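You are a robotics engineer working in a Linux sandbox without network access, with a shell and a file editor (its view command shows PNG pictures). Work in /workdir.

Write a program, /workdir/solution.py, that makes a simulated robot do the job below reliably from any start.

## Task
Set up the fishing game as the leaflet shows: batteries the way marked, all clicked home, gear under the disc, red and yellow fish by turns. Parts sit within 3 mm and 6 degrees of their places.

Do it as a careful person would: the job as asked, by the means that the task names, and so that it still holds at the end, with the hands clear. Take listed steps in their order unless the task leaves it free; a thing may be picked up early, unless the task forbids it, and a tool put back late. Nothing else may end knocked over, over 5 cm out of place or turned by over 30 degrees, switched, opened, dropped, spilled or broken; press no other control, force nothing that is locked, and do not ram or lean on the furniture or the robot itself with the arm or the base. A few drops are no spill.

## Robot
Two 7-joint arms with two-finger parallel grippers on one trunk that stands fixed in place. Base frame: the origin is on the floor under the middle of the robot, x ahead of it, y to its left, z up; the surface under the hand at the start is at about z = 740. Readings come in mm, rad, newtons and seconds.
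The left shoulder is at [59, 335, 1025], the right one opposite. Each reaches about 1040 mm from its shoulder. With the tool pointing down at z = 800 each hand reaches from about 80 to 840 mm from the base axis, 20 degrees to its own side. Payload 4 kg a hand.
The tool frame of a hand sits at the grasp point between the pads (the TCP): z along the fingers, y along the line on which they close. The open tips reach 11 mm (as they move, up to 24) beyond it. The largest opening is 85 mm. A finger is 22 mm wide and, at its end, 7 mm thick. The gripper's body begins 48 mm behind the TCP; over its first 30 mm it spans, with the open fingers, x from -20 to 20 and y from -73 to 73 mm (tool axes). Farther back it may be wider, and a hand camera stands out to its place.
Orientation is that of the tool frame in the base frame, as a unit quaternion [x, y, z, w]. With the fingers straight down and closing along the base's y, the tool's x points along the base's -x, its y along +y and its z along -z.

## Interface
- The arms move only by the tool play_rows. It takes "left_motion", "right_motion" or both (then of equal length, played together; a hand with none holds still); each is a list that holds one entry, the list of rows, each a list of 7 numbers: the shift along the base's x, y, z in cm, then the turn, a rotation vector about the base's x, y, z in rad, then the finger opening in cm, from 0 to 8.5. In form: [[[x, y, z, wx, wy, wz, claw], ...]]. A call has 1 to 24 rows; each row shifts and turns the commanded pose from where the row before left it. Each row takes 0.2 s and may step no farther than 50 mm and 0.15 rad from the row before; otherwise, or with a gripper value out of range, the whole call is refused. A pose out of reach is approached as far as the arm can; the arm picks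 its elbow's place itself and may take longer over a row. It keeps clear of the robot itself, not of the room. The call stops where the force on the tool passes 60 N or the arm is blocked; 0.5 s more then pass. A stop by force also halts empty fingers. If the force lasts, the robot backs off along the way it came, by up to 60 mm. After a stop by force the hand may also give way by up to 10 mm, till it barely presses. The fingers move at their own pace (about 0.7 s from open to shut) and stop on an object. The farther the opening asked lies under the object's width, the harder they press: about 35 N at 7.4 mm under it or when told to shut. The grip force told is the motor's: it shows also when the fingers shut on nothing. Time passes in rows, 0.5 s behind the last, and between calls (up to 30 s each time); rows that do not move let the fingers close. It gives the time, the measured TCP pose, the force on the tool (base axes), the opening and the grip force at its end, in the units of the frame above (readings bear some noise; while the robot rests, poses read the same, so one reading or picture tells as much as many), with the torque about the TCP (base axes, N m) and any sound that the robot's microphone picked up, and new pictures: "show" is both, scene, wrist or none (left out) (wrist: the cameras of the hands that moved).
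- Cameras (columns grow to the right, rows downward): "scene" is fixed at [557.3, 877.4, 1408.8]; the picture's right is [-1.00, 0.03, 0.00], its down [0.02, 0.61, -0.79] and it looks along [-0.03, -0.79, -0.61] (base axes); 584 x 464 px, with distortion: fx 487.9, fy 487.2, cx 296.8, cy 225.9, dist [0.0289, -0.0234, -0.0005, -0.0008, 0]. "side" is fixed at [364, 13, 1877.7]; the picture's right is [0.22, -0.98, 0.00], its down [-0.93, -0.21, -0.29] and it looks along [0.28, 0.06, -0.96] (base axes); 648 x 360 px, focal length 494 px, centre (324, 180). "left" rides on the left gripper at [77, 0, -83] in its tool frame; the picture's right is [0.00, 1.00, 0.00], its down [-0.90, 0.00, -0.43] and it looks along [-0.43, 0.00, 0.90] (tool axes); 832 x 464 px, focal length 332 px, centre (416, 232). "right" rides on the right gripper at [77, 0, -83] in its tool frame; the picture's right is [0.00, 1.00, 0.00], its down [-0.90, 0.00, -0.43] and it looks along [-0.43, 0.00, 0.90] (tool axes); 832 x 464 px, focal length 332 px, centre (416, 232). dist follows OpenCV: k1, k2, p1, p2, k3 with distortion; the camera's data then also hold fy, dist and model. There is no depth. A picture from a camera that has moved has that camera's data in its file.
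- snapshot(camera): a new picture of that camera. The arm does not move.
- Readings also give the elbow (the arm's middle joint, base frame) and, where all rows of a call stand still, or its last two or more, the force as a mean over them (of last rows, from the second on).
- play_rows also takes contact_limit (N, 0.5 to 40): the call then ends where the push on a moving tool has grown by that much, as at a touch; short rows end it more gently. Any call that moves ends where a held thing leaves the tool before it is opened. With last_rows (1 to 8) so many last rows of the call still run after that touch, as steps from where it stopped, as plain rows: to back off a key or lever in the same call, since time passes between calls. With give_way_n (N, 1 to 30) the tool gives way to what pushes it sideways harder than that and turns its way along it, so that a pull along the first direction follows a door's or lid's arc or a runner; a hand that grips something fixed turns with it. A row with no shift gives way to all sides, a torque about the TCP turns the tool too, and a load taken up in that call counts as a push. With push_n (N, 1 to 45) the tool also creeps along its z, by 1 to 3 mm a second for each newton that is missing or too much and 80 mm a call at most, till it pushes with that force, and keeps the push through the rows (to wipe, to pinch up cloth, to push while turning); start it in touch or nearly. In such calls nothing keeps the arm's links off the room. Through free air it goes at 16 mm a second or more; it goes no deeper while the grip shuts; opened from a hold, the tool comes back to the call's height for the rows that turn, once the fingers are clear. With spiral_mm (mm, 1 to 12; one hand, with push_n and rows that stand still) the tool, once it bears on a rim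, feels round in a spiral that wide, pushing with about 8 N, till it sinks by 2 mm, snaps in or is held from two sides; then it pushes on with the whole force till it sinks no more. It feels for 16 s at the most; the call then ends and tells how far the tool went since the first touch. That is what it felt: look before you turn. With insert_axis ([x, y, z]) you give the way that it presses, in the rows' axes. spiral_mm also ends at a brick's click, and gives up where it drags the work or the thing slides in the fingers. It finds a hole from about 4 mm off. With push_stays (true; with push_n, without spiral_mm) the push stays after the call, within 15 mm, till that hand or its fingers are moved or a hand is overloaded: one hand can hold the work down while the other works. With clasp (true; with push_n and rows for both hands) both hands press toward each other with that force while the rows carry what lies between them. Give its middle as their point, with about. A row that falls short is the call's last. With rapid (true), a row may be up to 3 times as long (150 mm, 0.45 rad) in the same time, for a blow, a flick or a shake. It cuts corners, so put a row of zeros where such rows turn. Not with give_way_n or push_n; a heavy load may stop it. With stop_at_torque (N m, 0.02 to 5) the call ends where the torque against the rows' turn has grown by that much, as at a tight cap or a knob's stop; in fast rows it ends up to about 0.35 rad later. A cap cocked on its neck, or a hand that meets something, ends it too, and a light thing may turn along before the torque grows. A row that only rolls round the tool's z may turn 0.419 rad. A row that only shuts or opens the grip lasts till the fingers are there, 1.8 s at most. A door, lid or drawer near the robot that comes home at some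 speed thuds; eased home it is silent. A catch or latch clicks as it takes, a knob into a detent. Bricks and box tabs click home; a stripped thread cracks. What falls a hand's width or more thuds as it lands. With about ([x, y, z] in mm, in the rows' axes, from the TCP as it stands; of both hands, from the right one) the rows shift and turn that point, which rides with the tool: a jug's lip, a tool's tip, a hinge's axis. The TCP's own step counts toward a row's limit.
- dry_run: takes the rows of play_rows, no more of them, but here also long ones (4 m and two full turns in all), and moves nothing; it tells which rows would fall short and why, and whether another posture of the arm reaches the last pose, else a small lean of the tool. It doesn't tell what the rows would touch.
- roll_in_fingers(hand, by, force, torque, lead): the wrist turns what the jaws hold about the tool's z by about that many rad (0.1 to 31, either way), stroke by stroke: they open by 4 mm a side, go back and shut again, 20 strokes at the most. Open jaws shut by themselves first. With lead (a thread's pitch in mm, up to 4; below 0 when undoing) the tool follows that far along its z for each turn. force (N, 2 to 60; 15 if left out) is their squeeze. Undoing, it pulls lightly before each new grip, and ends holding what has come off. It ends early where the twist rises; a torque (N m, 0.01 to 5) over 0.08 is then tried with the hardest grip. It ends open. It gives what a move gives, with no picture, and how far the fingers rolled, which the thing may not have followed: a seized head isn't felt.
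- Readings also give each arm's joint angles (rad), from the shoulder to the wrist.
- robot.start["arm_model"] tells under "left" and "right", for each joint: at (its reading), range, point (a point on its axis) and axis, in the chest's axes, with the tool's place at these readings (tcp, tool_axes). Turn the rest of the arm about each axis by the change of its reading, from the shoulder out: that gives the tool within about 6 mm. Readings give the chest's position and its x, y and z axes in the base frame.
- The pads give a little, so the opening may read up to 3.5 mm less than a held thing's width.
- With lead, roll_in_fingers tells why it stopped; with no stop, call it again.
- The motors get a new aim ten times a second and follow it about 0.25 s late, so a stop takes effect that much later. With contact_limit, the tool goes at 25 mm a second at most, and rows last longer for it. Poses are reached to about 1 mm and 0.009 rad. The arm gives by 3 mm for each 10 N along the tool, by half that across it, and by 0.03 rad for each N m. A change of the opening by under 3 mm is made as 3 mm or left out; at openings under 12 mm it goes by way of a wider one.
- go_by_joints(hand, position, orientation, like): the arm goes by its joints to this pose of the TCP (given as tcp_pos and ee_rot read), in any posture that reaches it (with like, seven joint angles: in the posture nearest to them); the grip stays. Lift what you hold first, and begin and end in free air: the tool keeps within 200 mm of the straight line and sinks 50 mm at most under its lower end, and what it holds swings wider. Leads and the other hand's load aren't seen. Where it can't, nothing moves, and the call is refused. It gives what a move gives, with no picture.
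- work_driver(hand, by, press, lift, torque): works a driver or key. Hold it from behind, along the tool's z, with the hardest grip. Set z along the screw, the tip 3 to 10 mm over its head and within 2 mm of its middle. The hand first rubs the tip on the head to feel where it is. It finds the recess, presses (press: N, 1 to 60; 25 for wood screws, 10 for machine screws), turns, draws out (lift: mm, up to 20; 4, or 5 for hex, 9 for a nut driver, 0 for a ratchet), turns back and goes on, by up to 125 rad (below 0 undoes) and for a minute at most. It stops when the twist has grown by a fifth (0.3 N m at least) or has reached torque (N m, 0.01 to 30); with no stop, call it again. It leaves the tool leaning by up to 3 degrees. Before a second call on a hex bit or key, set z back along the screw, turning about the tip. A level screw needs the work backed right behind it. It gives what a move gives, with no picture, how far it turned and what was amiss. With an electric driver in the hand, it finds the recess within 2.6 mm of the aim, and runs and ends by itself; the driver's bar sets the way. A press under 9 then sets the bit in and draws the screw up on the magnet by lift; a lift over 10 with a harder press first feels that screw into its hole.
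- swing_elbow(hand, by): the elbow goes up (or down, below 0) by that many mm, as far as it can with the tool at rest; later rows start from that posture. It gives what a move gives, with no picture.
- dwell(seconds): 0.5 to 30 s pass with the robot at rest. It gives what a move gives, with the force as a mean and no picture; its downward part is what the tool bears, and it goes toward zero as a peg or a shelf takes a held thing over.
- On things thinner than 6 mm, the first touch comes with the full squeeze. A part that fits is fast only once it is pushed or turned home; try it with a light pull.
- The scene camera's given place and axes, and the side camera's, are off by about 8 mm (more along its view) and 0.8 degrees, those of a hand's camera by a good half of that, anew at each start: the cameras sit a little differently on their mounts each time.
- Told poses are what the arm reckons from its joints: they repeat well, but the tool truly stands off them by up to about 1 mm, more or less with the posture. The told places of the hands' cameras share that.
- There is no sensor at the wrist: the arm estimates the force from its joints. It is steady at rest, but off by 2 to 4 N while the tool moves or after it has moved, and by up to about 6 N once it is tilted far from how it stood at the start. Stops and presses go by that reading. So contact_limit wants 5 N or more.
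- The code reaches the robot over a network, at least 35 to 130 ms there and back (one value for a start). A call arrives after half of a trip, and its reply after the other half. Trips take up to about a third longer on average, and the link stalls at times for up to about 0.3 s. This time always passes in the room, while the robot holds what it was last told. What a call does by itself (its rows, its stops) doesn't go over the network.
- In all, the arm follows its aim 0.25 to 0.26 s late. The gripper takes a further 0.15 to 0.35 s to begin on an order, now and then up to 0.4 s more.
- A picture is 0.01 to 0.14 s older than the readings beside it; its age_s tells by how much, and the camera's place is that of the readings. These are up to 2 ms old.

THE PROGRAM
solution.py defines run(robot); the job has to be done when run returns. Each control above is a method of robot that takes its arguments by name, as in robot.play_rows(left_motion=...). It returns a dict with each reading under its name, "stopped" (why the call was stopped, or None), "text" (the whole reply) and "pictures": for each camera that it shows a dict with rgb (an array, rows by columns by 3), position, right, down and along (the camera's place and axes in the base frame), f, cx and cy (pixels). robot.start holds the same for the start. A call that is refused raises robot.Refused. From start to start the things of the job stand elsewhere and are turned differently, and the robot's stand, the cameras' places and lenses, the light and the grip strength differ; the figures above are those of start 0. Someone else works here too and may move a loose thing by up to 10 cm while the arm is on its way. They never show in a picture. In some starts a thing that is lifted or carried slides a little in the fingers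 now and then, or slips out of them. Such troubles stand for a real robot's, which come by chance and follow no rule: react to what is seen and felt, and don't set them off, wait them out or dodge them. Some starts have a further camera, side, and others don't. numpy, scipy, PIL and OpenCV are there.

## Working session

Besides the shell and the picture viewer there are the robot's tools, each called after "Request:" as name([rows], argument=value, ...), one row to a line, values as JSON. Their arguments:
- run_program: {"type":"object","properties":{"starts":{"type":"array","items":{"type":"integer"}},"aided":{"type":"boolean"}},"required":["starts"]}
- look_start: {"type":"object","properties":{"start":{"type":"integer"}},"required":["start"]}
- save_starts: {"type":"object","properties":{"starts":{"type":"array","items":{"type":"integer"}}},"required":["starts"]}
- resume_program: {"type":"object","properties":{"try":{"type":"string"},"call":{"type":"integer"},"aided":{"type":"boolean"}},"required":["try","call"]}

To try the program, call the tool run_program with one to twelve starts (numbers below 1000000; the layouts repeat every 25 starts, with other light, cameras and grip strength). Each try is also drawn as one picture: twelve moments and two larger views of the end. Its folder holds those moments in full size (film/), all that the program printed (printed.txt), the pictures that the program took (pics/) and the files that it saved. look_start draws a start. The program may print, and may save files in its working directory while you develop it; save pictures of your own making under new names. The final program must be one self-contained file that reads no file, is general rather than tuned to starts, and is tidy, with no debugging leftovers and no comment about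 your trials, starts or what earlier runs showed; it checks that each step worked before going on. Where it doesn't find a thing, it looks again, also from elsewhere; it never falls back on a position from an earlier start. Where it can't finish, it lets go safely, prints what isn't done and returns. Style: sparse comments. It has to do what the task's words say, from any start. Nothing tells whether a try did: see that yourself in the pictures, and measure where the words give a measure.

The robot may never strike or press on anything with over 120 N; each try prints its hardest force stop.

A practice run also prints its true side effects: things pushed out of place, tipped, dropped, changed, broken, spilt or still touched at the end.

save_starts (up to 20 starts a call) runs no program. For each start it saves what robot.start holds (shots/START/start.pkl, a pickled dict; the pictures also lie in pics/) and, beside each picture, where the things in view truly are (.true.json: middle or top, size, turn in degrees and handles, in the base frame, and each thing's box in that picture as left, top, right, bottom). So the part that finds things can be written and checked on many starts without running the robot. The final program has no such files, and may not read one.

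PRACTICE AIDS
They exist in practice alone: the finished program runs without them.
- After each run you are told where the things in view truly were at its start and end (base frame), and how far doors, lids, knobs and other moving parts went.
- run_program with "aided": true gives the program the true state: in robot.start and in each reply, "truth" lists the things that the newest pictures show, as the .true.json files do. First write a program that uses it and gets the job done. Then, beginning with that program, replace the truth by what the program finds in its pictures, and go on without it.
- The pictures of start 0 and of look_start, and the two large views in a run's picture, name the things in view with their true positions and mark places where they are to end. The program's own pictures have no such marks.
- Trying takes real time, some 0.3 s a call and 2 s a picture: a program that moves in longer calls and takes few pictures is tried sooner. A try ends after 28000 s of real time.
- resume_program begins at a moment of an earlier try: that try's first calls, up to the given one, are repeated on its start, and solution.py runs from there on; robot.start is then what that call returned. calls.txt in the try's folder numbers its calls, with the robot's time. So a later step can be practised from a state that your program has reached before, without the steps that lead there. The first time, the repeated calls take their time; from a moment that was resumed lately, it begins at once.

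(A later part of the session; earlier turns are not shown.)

```bash
cd /workdir && ls runs | tail -20 && wc -l src/*
```

```text
037_start3008
037_start3009
037_start3010
037_start3011
038_start3001
038_start3003
038_start3011
039_start812
039_start813
039_start814
039_start815
039_start816
039_start817
039_start818
039_start819
040_start820
040_start821
040_start822
040_start823
040_start824
   129 src/10_geometry.py
   162 src/20_parts.py
   240 src/30_vision.py
   570 src/35_scene.py
   156 src/40_arm.py
   294 src/50_plan.py
   556 src/60_job.py
  2107 total
```

```bash
cd /workdir && for s in 821; do echo == $s; cat runs/040_start$s/out.txt | cut -c1-220 | tail -120; done
```

```text
== 821
577s p90 c256  put red fish short -1.4 TRUE d[-0.  -0.4 -0.1] yaw -38.0 tilt 0
577s p90 c256  in_place True red fish [1, 0]
577s p90 c256 DONE red fish cpu 10
577s p90 c256   plan yellow fish 0.5 (0.5s) left w 24 [207.2 709.1 782. ] yaw 15 tilt 0 -> seat [564.4 -89.  816.9] yaw 17 tilt 0 | thing [207.2 709.1 739.9] yaw 0 tilt 0 TRUE d[-199.8  481.1   -0.1] yaw -62.0 tilt 0
600s p91 c265    scene -yellow fish[227. 552. 760.] -yellow fish[207. 709. 760.]
601s p91 c266   plan yellow fish 0.6 (0.2s) right w 24 [410.  228.1 782. ] yaw -132 tilt 0 -> seat [564.4 -89.  816.9] yaw -73 tilt 0 | thing [410.  228.1 740. ] yaw -57 tilt 0 TRUE d[ 3.   0.1 -0. ] yaw -62.0 tilt 0
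622s p92 c274   plan yellow fish 0.1 (0.1s) right w 24 [406.9 227.5 782.1] yaw -133 tilt 0 -> seat [564.4 -89.1 816.9] yaw -73 tilt 0 | thing [406.9 227.5 740. ] yaw -58 tilt 0 TRUE d[-0.1 -0.5  0. ] yaw -62.0 tilt 0
626s p93 c276   plan yellow fish 0.1 (0.1s) right w 24 [407.2 227.4 782.1] yaw -139 tilt 0 -> seat [564.4 -89.1 816.9] yaw -148 tilt 0 | thing [407.2 227.4 740. ] yaw 11 tilt 0 TRUE d[ 0.2 -0.6  0. ] yaw -62.0 tilt 0
633s p95 c280    held [407.3 227.5 740. ] yaw 11 tilt 0 TRUE d[ 0.3 -0.5  0. ] yaw -62.0 tilt 0
635s p95 c281  took w 24.0
640s p96 c282    held [564.3 -89.2 835.2] yaw 2 tilt 0 TRUE d[-0.7 -0.1  0.2] yaw -71.0 tilt 0
644s p97 c284    held [564.9 -88.8 803.7] yaw 2 tilt 0 TRUE d[-0.1  0.3 -0.3] yaw -70.0 tilt 0
644s p97 c284   lined 0.0 [210.0, 0.89] [ 539.2 -137.   740. ] yaw 3 tilt 0 TRUE d[0.1 0.3 0.5] yaw 3.0 tilt 0
654s p98 c289  put yellow fish short -1.1 TRUE d[-0.3  0.6 -0. ] yaw -70.0 tilt 0
654s p98 c289  in_place True yellow fish [1, 0]
654s p98 c289 DONE yellow fish cpu 5
654s p98 c289   plan yellow fish 0.6 (0.1s) left w 24 [652.2 332.5 781.8] yaw 110 tilt 0 -> seat [ 485.  -138.5  817. ] yaw 2 tilt 0 | thing [652.2 332.5 739.7] yaw 110 tilt 0 TRUE d[ 1.2  0.5 -0.3] yaw 131.0 tilt 0
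667s p99 c295   plan yellow fish 0.2 (0.1s) left w 24 [652.  333.1 782. ] yaw 108 tilt 0 -> seat [ 485.  -138.5  817. ] yaw -13 tilt 0 | thing [652.  333.1 740. ] yaw 123 tilt 0 TRUE d[ 1.   1.1 -0. ] yaw 131.0 tilt 0
670s p100 c297   plan yellow fish 0.3 (0.1s) left w 24 [651.7 333.  782. ] yaw 112 tilt 0 -> seat [ 485.  -138.5  817. ] yaw -13 tilt 0 | thing [651.7 333.  739.9] yaw 127 tilt 0 TRUE d[ 0.7  1.  -0.1] yaw 131.0 tilt 0
678s p102 c301    held [652.  332.8 739.9] yaw 129 tilt 0 TRUE d[ 0.9  0.8 -0.1] yaw 131.0 tilt 0
680s p102 c302  took w 24.3
686s p103 c303    held [ 484.3 -139.1  835.1] yaw 2 tilt 0 TRUE d[1.3 0.  0.1] yaw -8.0 tilt 0
690s p104 c305    held [ 485.5 -139.5  804.1] yaw 2 tilt 0 TRUE d[ 1.5 -0.4  0.1] yaw -8.0 tilt 0
690s p104 c305   lined 0.2 [94.0, 0.8] [ 540.1 -137.3  740. ] yaw 3 tilt 0 TRUE d[ 1.1 -0.1  0.5] yaw 3.0 tilt 0
697s p104 c308  TRUED -1.1
702s p105 c311  put yellow fish short -0.9 TRUE d[ 0.4  0.1 -0.1] yaw -6.0 tilt 0
702s p105 c311  in_place True yellow fish [1, 0]
702s p105 c311 DONE yellow fish cpu 3
702s p105 c311   plan yellow fish 2.1 (0.1s) left w 24 [768.1  67.6 783.3] yaw 11 tilt 20 -> seat [ 566.6 -181.8  818.3] yaw -17 tilt 20 | thing [771.1  68.2 739.9] yaw -109 tilt 0 TRUE d[-0.9 -1.8 -0.1] yaw -106.0 tilt 
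710s p106 c314   plan yellow fish 1.7 (0.1s) left w 24 [770.4  69.9 783.4] yaw 13 tilt 20 -> seat [ 566.6 -181.8  818.3] yaw -17 tilt 20 | thing [773.4  70.5 740. ] yaw -107 tilt 0 TRUE d[ 1.4  0.5 -0. ] yaw -106.0 tilt 
716s p108 c318    held [773.5  71.  739.9] yaw -108 tilt 0 TRUE d[ 1.5  1.  -0.1] yaw -106.0 tilt 0
718s p108 c319  took w 24.0
724s p109 c320    held [ 569.  -182.8  839.6] yaw -137 tilt 0 TRUE d[2.  0.3 0.6] yaw -136.0 tilt 0
727s p110 c322    held [ 569.6 -181.9  804.3] yaw -137 tilt 0 TRUE d[1.5 0.1 0.3] yaw -136.0 tilt 0
727s p110 c322   lined 0.8 [136.0, 0.95] [ 540.2 -137.   739.6] yaw 3 tilt 0 TRUE d[ 1.2 -0.   0. ] yaw 3.0 tilt 0
737s p111 c327  put yellow fish short -0.3 TRUE d[ 1.7  0.5 -0.4] yaw -137.0 tilt 0
737s p111 c327  in_place True yellow fish [1, 0]
737s p111 c327 DONE yellow fish cpu 3
737s p111 c327   plan rod 0.9 (0.3s) right w 5.4 [ 592.5 -330.7  889. ] yaw -100 tilt 10 -> seat [682.8 -65.8 898.9] yaw -12 tilt 10 | thing [ 592.4 -330.8  749.5] yaw -85 tilt 0 TRUE d[ 4.5 -0.8 -0.5] yaw -92.0 tilt 0
750s p112 c331   plan rod 0.5 (0.1s) right w 5.4 [ 590.8 -330.2  889.1] yaw -102 tilt 10 -> seat [682.8 -65.8 898.9] yaw -12 tilt 10 | thing [ 590.8 -330.3  749.6] yaw -87 tilt 0 TRUE d[ 2.8 -0.3 -0.4] yaw -92.0 tilt 0
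753s p113 c333   plan rod 0.4 (0.1s) right w 5.4 [ 590.9 -330.1  889. ] yaw -102 tilt 10 -> seat [682.8 -65.8 898.9] yaw -12 tilt 10 | thing [ 590.9 -330.3  749.6] yaw -87 tilt 0 TRUE d[ 2.9 -0.3 -0.4] yaw -92.0 tilt 0
760s p115 c337    held [ 590.6 -330.4  749.7] yaw -85 tilt 0 TRUE d[ 2.7 -0.6 -0.3] yaw -92.0 tilt 0
762s p115 c338  took w 4.8
766s p116 c339    held [682.2 -64.7 821.2] yaw 3 tilt 0 TRUE d[-6.5  9.8 19.2] yaw -8.0 tilt 8
766s p116 c339    scene -rod[ 593. -275.  820.] +rod[ 618. -364.  746.]t90
770s p117 c341    held [682.2 -64.7 803.5] yaw 3 tilt 0 TRUE d[-6.6  9.2 19.5] yaw -8.0 tilt 8
770s p117 c341   lined 0.0 [135.0, 0.91] [ 539.7 -136.2  739.8] yaw 3 tilt 0 TRUE d[0.6 1.  0.3] yaw 3.0 tilt 0
778s p118 c344    held [682.5 -65.3 803.8] yaw 3 tilt 0 TRUE d[-8.   8.7 19.8] yaw -8.0 tilt 10
778s p118 c344   lined 0.0 [134.0, 0.9] [ 540.1 -136.6  739.8] yaw 3 tilt 0 TRUE d[1.1 0.6 0.3] yaw 3.0 tilt 0
785s p119 c347    held [681.5 -65.5 803.5] yaw 3 tilt 0 TRUE d[-8.2  8.6 19.5] yaw -8.0 tilt 9
785s p119 c347   lined 0.0 [137.0, 0.94] [ 539.7 -136.   739.8] yaw 3 tilt 0 TRUE d[0.7 1.1 0.3] yaw 3.0 tilt 0
792s p120 c350    held [679.9 -64.8 803.2] yaw 3 tilt 0 TRUE d[-8.8  8.3 20.2] yaw -8.0 tilt 9
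792s p120 c350   lined 0.0 [135.0, 0.92] [ 539.5 -136.1  739.9] yaw 3 tilt 0 TRUE d[0.4 1.1 0.3] yaw 3.0 tilt 0
799s p121 c353    held [683.7 -64.1 803.8] yaw 3 tilt 1 TRUE d[-8.5  8.4 19.8] yaw -7.0 tilt 9
799s p121 c353   lined 0.0 [139.0, 0.96] [ 539.8 -136.   739.8] yaw 3 tilt 0 TRUE d[0.7 1.  0.3] yaw 3.0 tilt 0
806s p122 c356    held [681.5 -66.5 803.2] yaw 3 tilt 0 TRUE d[-8.3  8.6 19.2] yaw -8.0 tilt 9
806s p122 c356   lined 0.0 [134.0, 0.89] [ 539.7 -136.3  739.8] yaw 3 tilt 0 TRUE d[0.7 0.9 0.3] yaw 3.0 tilt 0
813s p123 c359    held [682.6 -63.3 803.7] yaw 3 tilt 0 TRUE d[-8.3  8.7 19.7] yaw -8.0 tilt 9
813s p123 c359   lined 0.0 [136.0, 0.91] [ 539.9 -136.5  739.9] yaw 3 tilt 0 TRUE d[0.9 0.7 0.3] yaw 3.0 tilt 0
820s p124 c362    held [678.3 -65.6 803.2] yaw 3 tilt 0 TRUE d[-10.5   8.3  19.2] yaw -7.0 tilt 11
820s p124 c362   lined 0.0 [131.0, 0.88] [ 539.7 -136.3  739.8] yaw 3 tilt 0 TRUE d[0.7 0.9 0.3] yaw 3.0 tilt 0
827s p125 c365    held [684.9 -66.2 803.6] yaw 3 tilt 0 TRUE d[-10.1   8.6  19.6] yaw -8.0 tilt 10
827s p125 c365   lined 0.0 [137.0, 0.94] [ 539.7 -136.2  739.9] yaw 3 tilt 0 TRUE d[0.7 1.  0.4] yaw 3.0 tilt 0
834s p126 c368    held [681.1 -67.7 803.8] yaw 3 tilt 0 TRUE d[-10.9   9.1  18.8] yaw -7.0 tilt 11
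834s p126 c368   lined 0.0 [136.0, 0.93] [ 539.8 -136.3  739.8] yaw 3 tilt 0 TRUE d[0.8 0.8 0.3] yaw 3.0 tilt 0
841s p127 c371    held [682.9 -63.6 803.4] yaw 3 tilt 0 TRUE d[-11.1   8.7  19.4] yaw -7.0 tilt 11
841s p127 c371   lined 0.0 [134.0, 0.91] [ 539.7 -136.8  739.9] yaw 3 tilt 0 TRUE d[0.7 0.4 0.4] yaw 3.0 tilt 0
849s p128 c374    held [675.5 -65.  803.2] yaw 3 tilt 0 TRUE d[-12.6   9.2  19.2] yaw -7.0 tilt 12
849s p128 c374   lined 0.0 [133.0, 0.88] [ 540.  -136.3  739.9] yaw 3 tilt 0 TRUE d[1.  0.9 0.4] yaw 3.0 tilt 0
860s p129 c379  put rod short 12.5 TRUE d[-36.8  23.9  56.8] yaw -124.0 tilt 64
868s p130 c382    scene -rod[ 615. -373.  746.] +rod[ 597. -290.  820.]t0
873s p131 c384    scene +rod[ 611. -267.  820.]t0
883s p132 c387  in_place False rod [0, 0, -1, 0, -1, 0, -2, 0]
904s p135 c394   HUNT rod [682. -65. 830.] (15s) 0.88 askew False [ 768.4 -126.9  745.2] yaw 51 tilt 63 TRUE d[0.4 0.5 4. ] yaw -124.0 tilt 64
904s p135 c394   plan rod 3.4 (0.2s) right w 5.4 [678.9 -55.6 815.1] yaw 144 tilt 20 -> seat [683.6 -75.6 893.7] yaw 98 tilt 43 | thing [ 768.4 -126.9  745.2] yaw 51 tilt 63 TRUE d[0.4 0.5 4. ] yaw -124.0 tilt 64
923s p136 c395    scene +rod[ 558. -358.  756.]t90
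923s p136 c395   plan rod 1.4 (0.2s) right w 5.4 [678.4 -56.7 817.4] yaw 142 tilt 20 -> seat [681.8 -75.  893.8] yaw 92 tilt 42 | thing [ 767.9 -126.   745.1] yaw 53 tilt 62 TRUE d[0.1 0.8 5.3] yaw -124.0 tilt 64
931s p138 c399    held [ 768.2 -125.9  745.2] yaw 53 tilt 62 TRUE d[0.5 0.9 5.3] yaw -123.0 tilt 64
932s p138 c400  took w 5.1
937s p139 c402    held [681.7 -65.6 809.7] yaw 3 tilt 0 TRUE d[ 0.6 -4.4  2.7] yaw -167.0 tilt 2
937s p139 c402   lined 0.5 [49.0, 0.96] [ 539.4 -137.1  740. ] yaw 3 tilt 0 TRUE d[0.4 0.  0.5] yaw 3.0 tilt 0
949s p140 c407  put rod short 2.2 TRUE d[ 0.9 -1.7  0. ] yaw -168.0 tilt 0
949s p140 c407  in_place True rod [1, 0]
949s p140 c407 DONE rod cpu 36
949s p140 c407   plan rod 4.3 (0.2s) right w 5.4 [ 528.7 -410.2  766.8] yaw 60 tilt 30 -> seat [ 689.1 -204.8  889.7] yaw -87 tilt 60 | thing [ 593.1 -297.6  755.6] yaw -21 tilt 90 TRUE d[-48.7 -89.4 -64.4] yaw -85.0 til
954s p141 c409    STOP stopped in row 8 (right hand): the force on the tool passed its limit at 64 N (the readings are from after the stop); the commanded pose is now the measured one
954s p141 c409 TROUBLE in approach the right arm stopped short [ 558.2 -367.8  911.9] yaw 65 tilt 34 w 18.9
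958s p142 c411    scene -holder[ 558. -300.  760.] +rod[ 651. -194.  760.]t90
958s p142 c411   plan rod 13.2 (2.1s) right w 11.8 [ 625.2 -246.1  780.3] yaw 64 tilt 0 -> TABLE [568.8  33.1 766.3] yaw 135 tilt 0 | thing [ 620.  -256.9  759.9] yaw -58 tilt 90 TRUE d[ -30.3 -130.   -70.1] yaw -168.0 t
964s p143 c412    scene -rod[ 651. -194.  760.]
964s p143 c412   plan rod 4.3 (0.1s) right w 5.4 [ 528.7 -410.2  766.8] yaw -120 tilt 30 -> seat [ 689.9 -203.5  889.7] yaw 93 tilt 60 | thing [ 593.1 -297.6  755.6] yaw -21 tilt 90 TRUE d[  3.3  13.6 -64.4] yaw -78.0 ti
978s p144 c419    scene -rod[ 558. -358.  756.]
985s p145 c422    scene +holder[ 514. -469.  760.]t0 +rod[ 572. -454.  820.]t0
985s p145 c422   plan rod 0.5 (0.2s) right w 5.4 [ 572.1 -453.7  888.3] yaw 167 tilt 0 -> seat [ 688.5 -191.7  898.4] yaw -102 tilt 0 | thing [ 572.1 -453.8  749.9] yaw -88 tilt 0 TRUE d[ 3.1 -0.8 -0.1] yaw -99.0 tilt 0
988s p146 c423   plan rod 0.1 (0.1s) right w 5.4 [ 572.2 -454.1  888.3] yaw 166 tilt 0 -> seat [ 687.4 -192.4  898.3] yaw -102 tilt 0 | thing [ 572.2 -454.2  749.9] yaw -89 tilt 0 TRUE d[ 3.2 -1.1 -0.1] yaw -99.0 tilt 0
991s p147 c425   plan rod 0.2 (0.1s) right w 5.4 [ 571.7 -454.   888.3] yaw 163 tilt 0 -> seat [ 687.5 -191.9  898.3] yaw -102 tilt 0 | thing [ 571.7 -454.1  749.9] yaw -92 tilt 0 TRUE d[ 2.7 -1.  -0.1] yaw -99.0 tilt 0
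998s p149 c429    held [ 572.8 -454.3  750. ] yaw -93 tilt 1 TRUE d[ 3.2 -0.1 -0. ] yaw -99.0 tilt 0
1000s p149 c430  took w 5.1
1005s p150 c431    held [ 688.8 -191.8  808.6] yaw 3 tilt 0 TRUE d[ 0.5  3.4 -0.4] yaw -3.0 tilt 1
1005s p150 c431   lined 0.0 [154.0, 0.82] [ 539.5 -137.6  739.9] yaw 3 tilt 0 TRUE d[ 0.4 -0.4  0.4] yaw 3.0 tilt 0
1016s p151 c436  put rod short 0.1 TRUE d[1.4 2.3 0. ] yaw -4.0 tilt 0
1020s p152 c437  in_place True rod [1, 0, 2, 0]
1020s p152 c437 DONE rod cpu 10
1026s p153 c439  in_place True red fish [1, 0]
1026s p153 c439  in_place True red fish [1, 0]
1026s p153 c439  in_place True red fish [1, 0]
1026s p153 c439  in_place True yellow fish [1, 0]
1026s p153 c439  in_place True yellow fish [1, 0]
1026s p153 c439  in_place True yellow fish [1, 0]
1026s p153 c439  in_place True rod [1, 0]
1026s p153 c439  in_place True rod [1, 0]
1037s p154 c444  in_place True red fish [1, 0]
1037s p154 c444  in_place True red fish [1, 0]
1037s p154 c444  in_place True red fish [1, 0]
1037s p154 c444  in_place True yellow fish [1, 0]
1037s p154 c444  in_place True yellow fish [1, 0]
1037s p154 c444  in_place True yellow fish [1, 0]
1037s p154 c444  in_place True rod [1, 0]
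1037s p154 c444  in_place True rod [1, 0]
1046s p154 c448 END 339 MB
```

```bash
cd /workdir && cat src/60_job.py
```

```text
# ---------------------------------------------------------------- the job

OFFSETS = [0 * X, 0 * X] + [sign * way for way in (1.3 * X, 1.3 * Y, 3.5 * X, 3 * Y, 6.5 * X) for sign in (1, -1)]


def close_to(a, b, distance, angle):
    return norm(a[:3, 3] - b[:3, 3]) < distance and turn_between(a, b) < angle


class Job:
    def __init__(self, robot):
        self.arms = [Arm(robot, "left"), Arm(robot, "right")]
        self.scene = Scene()
        self.planner = Planner(self.scene, self.arms)
        self.arm, self.seats, self.troubles = self.arms[1], [], 0
        self.view = self.first_hold = self.lost = None
        self.known = []

    # ---- moving and looking

    def go(self, *poses, look=False, **options):
        if look:
            options.update(rest=2, show="wrist")
        if not self.arm.move(*poses, **options):
            self.check_hold()
            self.planner.failed.append((self.arm, poses[-1]))
            raise Trouble(f"the {self.arm.name} arm stopped short")
        self.check_hold()
        if look:
            self.view = View(*self.arm.picture())
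            if self.scene.held:
                self.see_held()
            self.scene.notice(self.view)

    def check_hold(self):
        if self.scene.held and self.arm.width < self.arm.opening + 2:
            self.lost, self.scene.held = self.scene.held, None
            self.lost.attach(None)
            self.scene.things.remove(self.lost)
            raise Trouble(f"the {self.lost.kind.name} has slipped out of the fingers")

    def way_to(self, goal):
        """Poses that lead to the goal, with a part in the hand by way of a detour if that is the safer."""
        arm, held = self.arm, self.scene.held
        if held and norm(goal[:2, 3] - arm.aim[:2, 3]) > 80:
            start, end = (apply(pose @ held.place, held.kind.middle) for pose in (arm.aim, goal))
            radius = norm((apply(held.pose, held.kind.hull) - held.middle)[:, :2]).max()
            for corner in self.planner.routes(start, end, radius)[:15]:
                out, back = norm((corner - start)[:2]), norm((end - corner)[:2])
                poses = arm.path([goal], 29 * norm((end - start)[:2]) / (out + back))
                aside = (corner - (back * start + out * end) / (out + back)) * (1, 1, 0)
                parts = np.interp(np.linspace(0, out + back, len(poses) + 1), (0, out, out + back), (0, 1, 0))
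                poses = [shifted(pose, part * aside) for pose, part in zip(poses, parts[1:])]
                if all(self.planner.has_room(arm, pose) and arm.strain(arm.eased(pose), 1.1) < np.inf
                       for pose in poses):
                    return poses
        return arm.path([goal], 29)

    def travel(self, goal, look=True):
        """Goes to the goal, or to a pose above it, over all that is near the way or may be moved there."""
        arm, relief = self.arm, self.scene.relief()
        movable = Relief([thing for thing in self.scene.things
                          if thing.kind.grips and not thing.carrier and thing.middle[2] < TABLE + 40])
        body = np.vstack([WRIST[::2], *fingers(round(arm.opening))])
        if self.scene.held:
            body = np.vstack([body, apply(self.scene.held.place, self.scene.held.kind.hull)])
        poses = [arm.aim] + self.way_to(goal)
        for _ in range(2):
            overlaps = [max(relief.overlap(apply(pose, body), 30), movable.overlap(apply(pose, body), 100))
                        for pose in poses]
            needs = np.array(poses)[:, 2, 3] + np.maximum(np.add(overlaps, 18), 0)
            tops = np.minimum(np.maximum.accumulate(needs), np.maximum.accumulate(needs[::-1])[::-1])
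            poses = [arm.eased(shifted(pose, (top - pose[2, 3]) * Z))
                     for pose, top in zip(poses, maximum_filter1d(tops, 5))]
        poses = self.column(arm.aim, poses[0][2, 3]) + poses
        # The elbow wanders off as the tool turns, and faster if the tool leans.
        leaning = angle_between(np.array(poses)[:, :3, 2], -Z).max() > 25
        stage = 8 if leaning else len(poses) if self.scene.held else 12
        for done in range(0, len(poses), stage):
            arm.raise_elbow(110 if self.scene.held else 50)
            self.go(*poses[done:done + stage], look=look and done + stage >= len(poses))
        arm.raise_elbow(110)

    def column(self, foot, top):
        """Poses straight up from the foot to the height top."""
        return [self.arm.eased(shifted(foot, rise * Z)) for rise in spaced(0, top - foot[2, 3], 35)]

    def come_down(self, goal):
        poses = self.column(goal, self.arm.aim[2, 3])[::-1]
        self.go(*poses[:-1] or poses, rest=2)
        self.go(poses[-1], step=10, look=True, contact_limit=12)

    def over(self, goal):
        """Whether the hand is in the column over the goal."""
        return close_to(self.arm.eased(shifted(goal, (self.arm.aim[2, 3] - goal[2, 3]) * Z)), self.arm.aim, 8, 12)

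    def mend_posture(self):
        arm, here = self.arm, self.arm.aim
        for x, y, z in ((400, 360, 1060), (340, 380, 1080), (440, 480, 1020)):
            if arm.flipped:
                free = pointing_down((x, y * arm.side, z), 90 * arm.side)
                with suppress(Trouble):
                    self.travel(free, look=False)
                with suppress(Trouble):
                    if arm.pose[2, 3] > TABLE + 200:
                        arm.unwind(free)
                        self.travel(arm.eased(pointing_down(here[:3, 3], 90 * arm.side)), look=False)

    def use(self, arm):
        if arm is not self.arm:
            self.travel(self.arm.home, look=False)
            self.arm = arm

    def look_at(self, place, yaw, height=200):
        """A look at a place on the table; the yaw counts from the shoulder's bearing."""
        if not self.scene.held:
            self.use(min(self.arms, key=lambda arm: norm(place - arm.shoulder[:2]) - 130 * (arm is self.arm)))
        away = place - self.arm.shoulder[:2]
        place = self.arm.shoulder[:2] + unit(away) * np.clip(norm(away), 330, 760)
        place[1] = np.clip(place[1], -480 if self.arm.side < 0 else -220, 480 if self.arm.side > 0 else 220)
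        self.travel(self.arm.eased(pointing_down((*place, TABLE + height), heading(away) + self.arm.side * yaw)))

    def look_around(self, place):
        for yaw in (180, 70, 290):
            self.look_at(place[:2], yaw, 160)
            yield self.view

    def searching(self, kind):
        """Looks near the hand, then all over the table, at last closely and from several sides."""
        here = self.arm.pose[:2, 3]
        spots = sorted((np.array((x, y)) for x in (420, 720) for y in (-430, -140, 140, 430)),
                       key=lambda spot: norm(spot - here))
        if kind is BASE:
            yield self.look_at(self.scene.base.middle[:2], 180, 250)
        for place, yaw in [(here, 180), (here, 70), (here, 290)] + [(spot, 180) for spot in spots]:
            yield self.look_at(place, yaw, 250)
        for place in spots:
            yield self.seek(kind, place) if kind.grips else self.look_at(place, 70, 250)

    def find(self, kind):
        for _ in chain([None], self.searching(kind)):
            if self.scene.loose(kind):
                return self.scene.loose(kind)
        raise Missing(f"no {kind.name} is to be seen")

    def seek(self, kind, place):
        self.scene.hunt(kind, place, list(self.look_around(place)), self.known)

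    def risk(self, thing):
        """Notes the part that has to be looked for if the next step fails."""
        self.lost, self.known = thing, [other for other in self.scene.things if other is not thing]

    # ---- first looks

    def snap(self, pose):
        self.travel(pose, look=False)
        self.go(self.arm.aim, rest=1, show="wrist")
        return self.arm.picture()

    def calibrate_arm(self, shots):
        arm = self.arm
        for x, y in ((580, 230), (520, 60), (620, -60), (450, 200)):
            shots.append(self.snap(arm.eased(pointing_down((x, y * arm.side, 1020), -90 * arm.side))))
            view = View(*shots[-1])
            match, base = rough_base(view, BASE, view.clear)
            if match < 0.55:
                continue
            for yaw in (-90 * arm.side, 90 * arm.side):
                away = apply(base, BASE.middle)[:2] - polar(10, yaw) - arm.shoulder[:2]
                place = arm.shoulder[:2] + unit(away) * min(norm(away), 660)
                shots.append(self.snap(pointing_down((*place, 935), yaw)))
            views = [View(*shot) for shot in shots[-3:]]
            match, base = max((rough_base(view, BASE, view.clear) for view in views), key=first)
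            calibrate(arm.camera, views, base)
            if arm.camera.calibrated:
                return
        raise Missing("the base is not to be seen")

    def survey(self):
        shots = [arm.picture() for arm in self.arms]
        for shot in shots:
            View(*shot)
        for arm in self.arms:
            self.arm = arm
            self.mend_posture()
            shots.append(self.snap(pointing_down((580, 360 * arm.side, 1020), 90 * arm.side)))
        for arm in self.arms:
            self.travel(self.arm.home, look=False)
            self.arm = arm
            self.calibrate_arm(shots)
        views = [View(*shot) for shot in shots]
        self.scene.things += find_leaflet(views)
        for view in views:
            self.scene.notice(view)

    def read_mark(self, y):
        """The heading, on the base, of the red plus end of the battery that is drawn in a bay."""
        base = self.scene.base
        for yaw in (None, 180, 90, 270):
            self.find(BASE)
            if yaw:
                self.look_at(apply(base.pose, (132, y, 0))[:2], yaw, 170)
                self.find(BASE)
            ends = [base.view.project(apply(base.pose, box(x - 4, x + 4, y - 5, y + 5, 20, 20, 1))) for x in (140, 124)]
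            outer, inner = ((sample(base.view.tones, np.round(end)) & RED > 0).mean() for end in ends)
            if abs(outer - inner) > 0.3:
                return 0 if outer > inner else 180
        raise Missing("the marks in the battery bays cannot be read")

    # ---- taking

    def measure_hold(self):
        """Measures how the part lies between the fingers."""
        thing, view = self.scene.held, self.view
        axes, clear = view.tool[:3, :3], self.scene.clear_for(view, thing)
        sights = [(view, thing.kind.pieces, clear, 1)]
        if self.first_hold:
            drop = thing.refit(sights, (0.03, 0.3, 3, 0.03, 0.03, 0.1), (12, 6, 3, 2), axes)[2]
            thing.place = thing.place if drop > 1.5 else self.first_hold[0]
        thing.refit(sights, (3, 0.3, 0.2, 0.3, 0.3, 0.5), (10, 4, 2), axes)
        if thing.kind.marks is not None:
            thing.spin(view, clear)
            thing.refit(sights, (1, 0.3, 0.1, 0.1, 0.1, 3), (3, 2), axes)
        self.first_hold = thing.place, view
        del view.depth[thing]

    def see_held(self):
        thing = self.scene.held
        if not self.first_hold:
            self.measure_hold()
        elif thing.kind is GEAR:
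            # It may turn between the pads once it is off the table.
            thing.votes = 0
            self.measure_hold()
        else:
            thing.place = slid(thing.kind, *self.first_hold, self.view)

    def approach(self, seat):
        """Brings a hand over a part for the seat, till a close look bears the plan out."""
        thing = None
        for _ in range(12):
            self.mend_posture()
            self.find(BASE)
            things = self.find(seat.kind)
            strays = [stray for stray in self.scene.in_the_way(BASE, self.scene.base.pose) if stray in things]
            things, daring = (strays, 2) if strays else (things, min(self.troubles // 2, 2))
            plan = self.planner.next_move([thing] if thing in things else things, seat, daring)
            if not plan.arm:
                self.risk(things[0])
                self.drag(things[0])
                continue
            thing = plan.thing
            hover = shifted(thing.pose @ inverse(plan.hold), HOVER * Z)
            self.use(plan.arm)
            self.arm.opening = self.planner.gape(plan.width)
            if not self.over(hover):
                self.travel(hover)
                if self.scene.base.doubted:
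                    self.planner.failed.append((self.arm, hover))
            elif abs(self.arm.aim[2, 3] - hover[2, 3]) > 15:
                self.come_down(hover)
            elif thing.view is self.view:
                return plan
            else:
                self.planner.failed.append((self.arm, hover))
        raise Trouble(f"no hand can take the {seat.kind.name}")

    def touch(self, arm, tool, thing, force, rise=0):
        """Brings the shut fingers down on a part that stands up to rise above the pose; gives how high they end."""
        self.use(arm)
        arm.opening, planned = 0, thing.pose
        if not self.over(tool):
            self.travel(shifted(tool, HOVER * Z))
            tool = shifted(tool, thing.middle - apply(planned, thing.kind.middle))
            if thing not in self.scene.things or not self.over(tool):
                raise Trouble(f"the {thing.kind.name} has moved")
        self.go(*self.column(shifted(tool, (rise + 7) * Z), arm.aim[2, 3])[::-1], step=12, rest=3)
        arm.move(shifted(tool, -(6 + 0.7 * force) * Z), step=min(force / 5, 2.5), contact_limit=force)
        return arm.pose[2, 3] - tool[2, 3]

    def drag(self, thing):
        if thing.view is not self.view or not thing.sights:
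            self.look_at(thing.middle[:2], 180, 160)
        if thing not in self.scene.things:
            return
        arm, tool, way = self.planner.dragging(thing)
        self.touch(arm, tool, thing, 5)
        arm.move(shifted(arm.aim, way * Z), shifted(arm.aim, way), step=5, rest=2, contact_limit=20)
        self.go(shifted(arm.aim, 15 * Z), step=5)
        thing.pose, thing.sights = shifted(thing.pose, (arm.pose - tool)[:3, 3] * (1, 1, 0)), []
        arm.opening = 50
        self.travel(arm.eased(shifted(arm.aim, HOVER * Z)))

    def take(self, plan):
        arm, thing = self.arm, plan.thing
        tool = thing.pose @ inverse(plan.hold)
        self.go(shifted(tool, (arm.aim[2, 3] - tool[2, 3]) * Z), shifted(tool, 35 * Z), step=20, rest=2)
        self.risk(thing)
        touched = not arm.move(tool, step=5, rest=2, contact_limit=8, show="wrist")
        view = View(*arm.picture())
        if touched and arm.pose[2, 3] > tool[2, 3] + 2.5:
            self.planner.failed.append((arm, tool))
            raise Trouble(f"the fingers met something above the {thing.kind.name}")
        if view.edges(thing.guise.pieces, thing.pose, self.scene.clear_for(view, thing), 10)[3] < 0.25:
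            raise Trouble(f"the {thing.kind.name} is not between the fingers")
        if touched:
            self.go(shifted(arm.aim, 1.5 * Z))
        arm.set_fingers(plan.width - 9)
        if abs(arm.width - plan.width) > 3:
            self.planner.failed.append((arm, tool))
            arm.set_fingers(self.planner.gape(plan.width))
            raise Trouble(f"the fingers did not close on the {thing.kind.name}")
        thing.attach(arm)
        thing.place[1, 3] = plan.hold[1, 3]
        self.scene.held, arm.clicked = thing, False
        self.scene.due.add(thing.kind)
        self.first_hold = self.lost = None
        self.go(arm.aim, look=True)
        self.go(shifted(arm.aim, 36 * Z), step=9)

    # ---- putting

    def line_up(self, plan):
        """Brings the held part over its seat; gives the plan as the last close look has it."""
        seat, thing, arm = plan.seat, plan.thing, self.arm
        for _ in range(8):
            if seat.carrier:
                self.find(BASE)
            plan = self.planner.transfer(thing, [(0, seat)], self.scene.relief())
            if not plan.arm or self.scene.in_the_way(thing.kind, plan.goal):
                break
            hover = shifted(plan.goal @ inverse(thing.place), (seat.depth + 14) * Z)
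            if not self.over(hover):
                self.travel(hover)
            elif abs(arm.aim[2, 3] - hover[2, 3]) > 8:
                self.come_down(hover)
            elif not seat.carrier or seat.carrier.view is self.view:
                return plan
            else:
                self.planner.failed.append((arm, hover))
        raise Trouble(f"the {seat.kind.name} cannot be lined up as it is held")

    def put(self, plan):
        """Lowers the part into its seat and lets go; where it stands on a rim, tries again beside."""
        arm, seat, thing = self.arm, plan.seat, plan.thing
        for offset in OFFSETS if seat.carrier else OFFSETS[:1]:
            plan = self.line_up(plan)
            tool = plan.goal @ inverse(thing.place)
            tool = shifted(tool, turn(Z * heading(tool[:3, 0])) @ offset)
            entry = shifted(tool, (seat.depth + 4) * Z)
            self.go(shifted(tool, (arm.aim[2, 3] - tool[2, 3]) * Z), entry, step=8, rest=2)
            arm.aim = arm.pose
            arm.move(entry, entry, shifted(tool, (0 if seat.release else -4) * Z), step=2.5, rest=1, contact_limit=7)
            self.check_hold()
            short = arm.pose[2, 3] - tool[2, 3]
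            self.short = short  # dbg
            if short < seat.play:
                break
            self.go(shifted(tool, (seat.depth + 14) * Z), step=8, look=True)
        else:
            self.planner.failed.append((arm, tool))
            raise Trouble(f"the {seat.kind.name} does not go in")
        if seat.carrier and seat.carrier.kind is DISC:
            self.true_up(seat.carrier)
        self.let_go()
        if seat.carrier:
            self.enter(seat, thing)
        self.go(shifted(arm.aim, 15 * Z), step=5)
        self.go(shifted(arm.aim, (HOVER - 12) * Z), step=15, look=True)

    def true_up(self, disc):
        """Turns the disc back to its place by the fish that the hand holds in it, which has some play."""
        back = np.clip(-heading(disc.place[:, 0]), -14, 14)
        if abs(back) > 1:
            angles = [*spaced(0, back + 0.8 * np.sign(back), 2).repeat(2), back]
            self.go(*[turned_about(self.arm.aim, angle * Z, disc.middle) for angle in angles], rest=2)
            disc.place = disc.place @ flat(0, 0, 0, back)

    def enter(self, seat, thing):
        """Notes a part as being in its seat."""
        spin = wrap(heading((inverse(seat.pose) @ thing.pose)[:, 0]), thing.kind.period) if thing.kind.round else 0
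        thing.attach(seat.carrier)
        thing.place = shifted(seat.place, seat.proud * Z) @ flat(0, 0, 0, spin)
        self.scene.seated.append(thing)
        seat.part = thing

    def let_go(self):
        self.scene.held.attach(None)
        self.scene.held = None
        self.arm.set_fingers(self.arm.width + (4 if self.arm.width > 13 else 10))

    def in_place(self, seat, lead=1):
        """Whether the part is in its seat; looks from other sides till the views that say so have this lead."""
        votes = 0
        self.off = []  # dbg
        for _ in chain([self.view], self.look_around(seat.part.middle)):
            self.find(BASE)
            votes += {True: 1, None: 0, False: -1}[self.scene.sits(self.view, seat.part)]
            self.off += [votes, 0]  # dbg
            if votes >= lead:
                break
        return votes >= 0

    def press(self, seat, force):
        """Presses the part with shut fingers; tells whether it went down to its place."""
        relief = self.scene.relief(seat.part)
        arm, tool = self.planner.touching(top_of(seat.kind, seat.pose), heading(seat.carrier.pose[:, 0]), relief)
        if not arm:
            raise Trouble(f"no hand can press the {seat.kind.name}")
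        arm.clicked = False
        down = self.touch(arm, tool, seat.part, force, seat.proud) < 2.5
        self.short = arm.pose[2, 3] - tool[2, 3]  # dbg
        self.go(shifted(arm.aim, 20 * Z), step=10)
        if down:
            seat.part.place[2, 3] = seat.place[2, 3]
        arm.opening = 40
        self.go(shifted(arm.aim, (HOVER - 20) * Z), look=True)
        return down

    def send_home(self, seat):
        if seat.clicks:
            return self.press(seat, 22) and self.arm.clicked or self.press(seat, 32)
        if seat.kind is GEAR:
            return (not seat.part.fallen or self.press(seat, 8)) and tooth_offset(self.view, seat.pose) < 4.5
        return True

    # ---- troubles

    def set_down(self):
        """Puts what the hand holds on the table or, failing that, on whatever is under it."""
        arm, thing, relief = self.arm, self.scene.held, self.scene.relief()
        spots = [(cost + 5 * rank, spot) for rank, rest in enumerate(thing.kind.rests)
                 for cost, spot in self.planner.spots(thing, rest, relief)]
        plan = self.planner.transfer(thing, spots, relief)
        with suppress(Trouble):
            if plan.arm:
                self.put(plan)
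        if self.scene.held:
            arm.move(shifted(arm.aim, (TABLE - arm.aim[2, 3]) * Z), step=4, contact_limit=7)
            self.let_go()
            self.risk(thing)

    def recover(self, seat):
        """Frees the hand, and looks for a part that is not where it was thought to be."""
        if self.scene.held:
            self.set_down()
        self.travel(self.arm.eased(shifted(self.arm.aim, max(TABLE + 170 - self.arm.aim[2, 3], 0) * Z)), look=False)
        self.arm.opening = 70
        self.mend_posture()
        lost, self.lost = self.lost, None
        for thing in self.scene.things:
            thing.sights = []
        self.travel(self.arm.aim)
        if not lost:
            return
        over_seat = self.scene.loose(BASE) and norm((lost.middle - apply(seat.pose, seat.kind.middle))[:2]) < 15
        if over_seat and lost.kind is not DISC:
            self.scene.things = [thing for thing in self.scene.things if thing in self.known] + [lost]
            self.enter(seat, lost)
            lost.fallen = True
        else:
            self.seek(lost.kind, lost.middle)

    def unseat(self, seat):
        """Gives up a part that does not sit as it should, and finds out how it lies."""
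        part, seat.part, seat.home = seat.part, None, False
        self.scene.seated.remove(part)
        self.scene.things = [thing for thing in self.scene.things if thing is not part]
        print(f"The {part.kind.name} does not sit in its place.")
        self.seek(part.kind, part.middle)

    # ---- the steps

    def fill(self, seat):
        if not seat.part:
            plan = self.approach(seat)
            self.take(plan)
            self.put(plan)
            seat.home = bool(seat.part) and seat.clicks and self.arm.clicked
        if seat.part and not seat.home:
            seat.home = self.in_place(seat, 2 if self.troubles else 1) and self.send_home(seat)
            seat.part.fallen = False
            if not seat.home:
                self.unseat(seat)
        return seat.home

    def fit_part(self, seat):
        upset, self.troubles = False, 0
        self.scene.due.add(seat.kind)
        for _ in range(16):
            try:
                if upset:
                    self.recover(seat)
                    upset = False
                if self.fill(seat):
                    return
            except Trouble as trouble:
                upset, self.troubles = True, self.troubles + 1
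                print(f"Trying again: {trouble}.")
        raise Missing(f"the {seat.kind.name} could not be fitted")

    def lay_out(self):
        """The leaflet's steps, in its order."""
        base = self.scene.base
        for y, release in ((15, 9.3), (-15, 14)):
            place = flat(132, y, 32.8, self.read_mark(y)) @ frame((-0.7, 0, 0), ON_SIDE)
            self.seats.append(Seat(BATTERY, base, place, 8, clicks=True, release=release, proud=9))
        self.seats += [Seat(COVER, base, flat(132, 0, 28), 18, np.inf, clicks=True),
                       Seat(GEAR, base, flat(58, 0, 20), 11, np.inf),
                       Seat(DISC, base, flat(0, 0, 23), 42, np.inf),
                       Seat(CAP, base, flat(0, 0, 64), 9, clicks=True),
                       *[Seat(RED_FISH, None, flat(*at, 12), 15, 0.8) for at in POCKETS[::2]],
                       *[Seat(YELLOW_FISH, None, flat(*at, 12), 15, 0.8) for at in POCKETS[1::2]],
                       *[Seat(ROD, base, flat(*at, 20), 30, 0.8) for at in SOCKETS]]

    def look_over(self):
        """Checks the parts that nothing holds fast. Setting a fish anew also trues up the disc."""
        for yaw in (90, 270):
            self.look_at(self.scene.base.middle[:2], yaw, 190)
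            for seat in self.seats:
                if seat.kind in (*FISH, ROD) and seat.part and not self.in_place(seat):
                    self.unseat(seat)
        pockets = [seat for seat in self.seats if seat.kind in FISH]
        if all(seat.home for seat in pockets) and abs(heading(pockets[-1].carrier.place[:, 0])) > 2.4:
            self.unseat(pockets[-1])

    def assemble(self):
        self.survey()
        self.lay_out()
        for _ in range(3):
            for seat in self.seats:
                if not seat.carrier:
                    seat.carrier, = [thing for thing in self.scene.seated if thing.kind is DISC]
                self.fit_part(seat)
            self.look_over()
            if all(seat.home for seat in self.seats):
                return
        raise Missing("some parts do not stay in their places")

    def stand_clear(self):
        for _ in range(3):
            with suppress(Trouble, Missing):
                if self.scene.held:
                    self.set_down()
                self.travel(self.arm.home, look=False)
                return


def run(robot):
    job = Job(robot)
    try:
        job.assemble()
    except Exception as problem:
        left = ", ".join(seat.kind.name for seat in job.seats if not seat.home) if job.seats else "all parts"
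        print(f"Stopped: {problem}. Not fitted: {left or 'nothing, but the last check is not done'}.")
    job.stand_clear()
```

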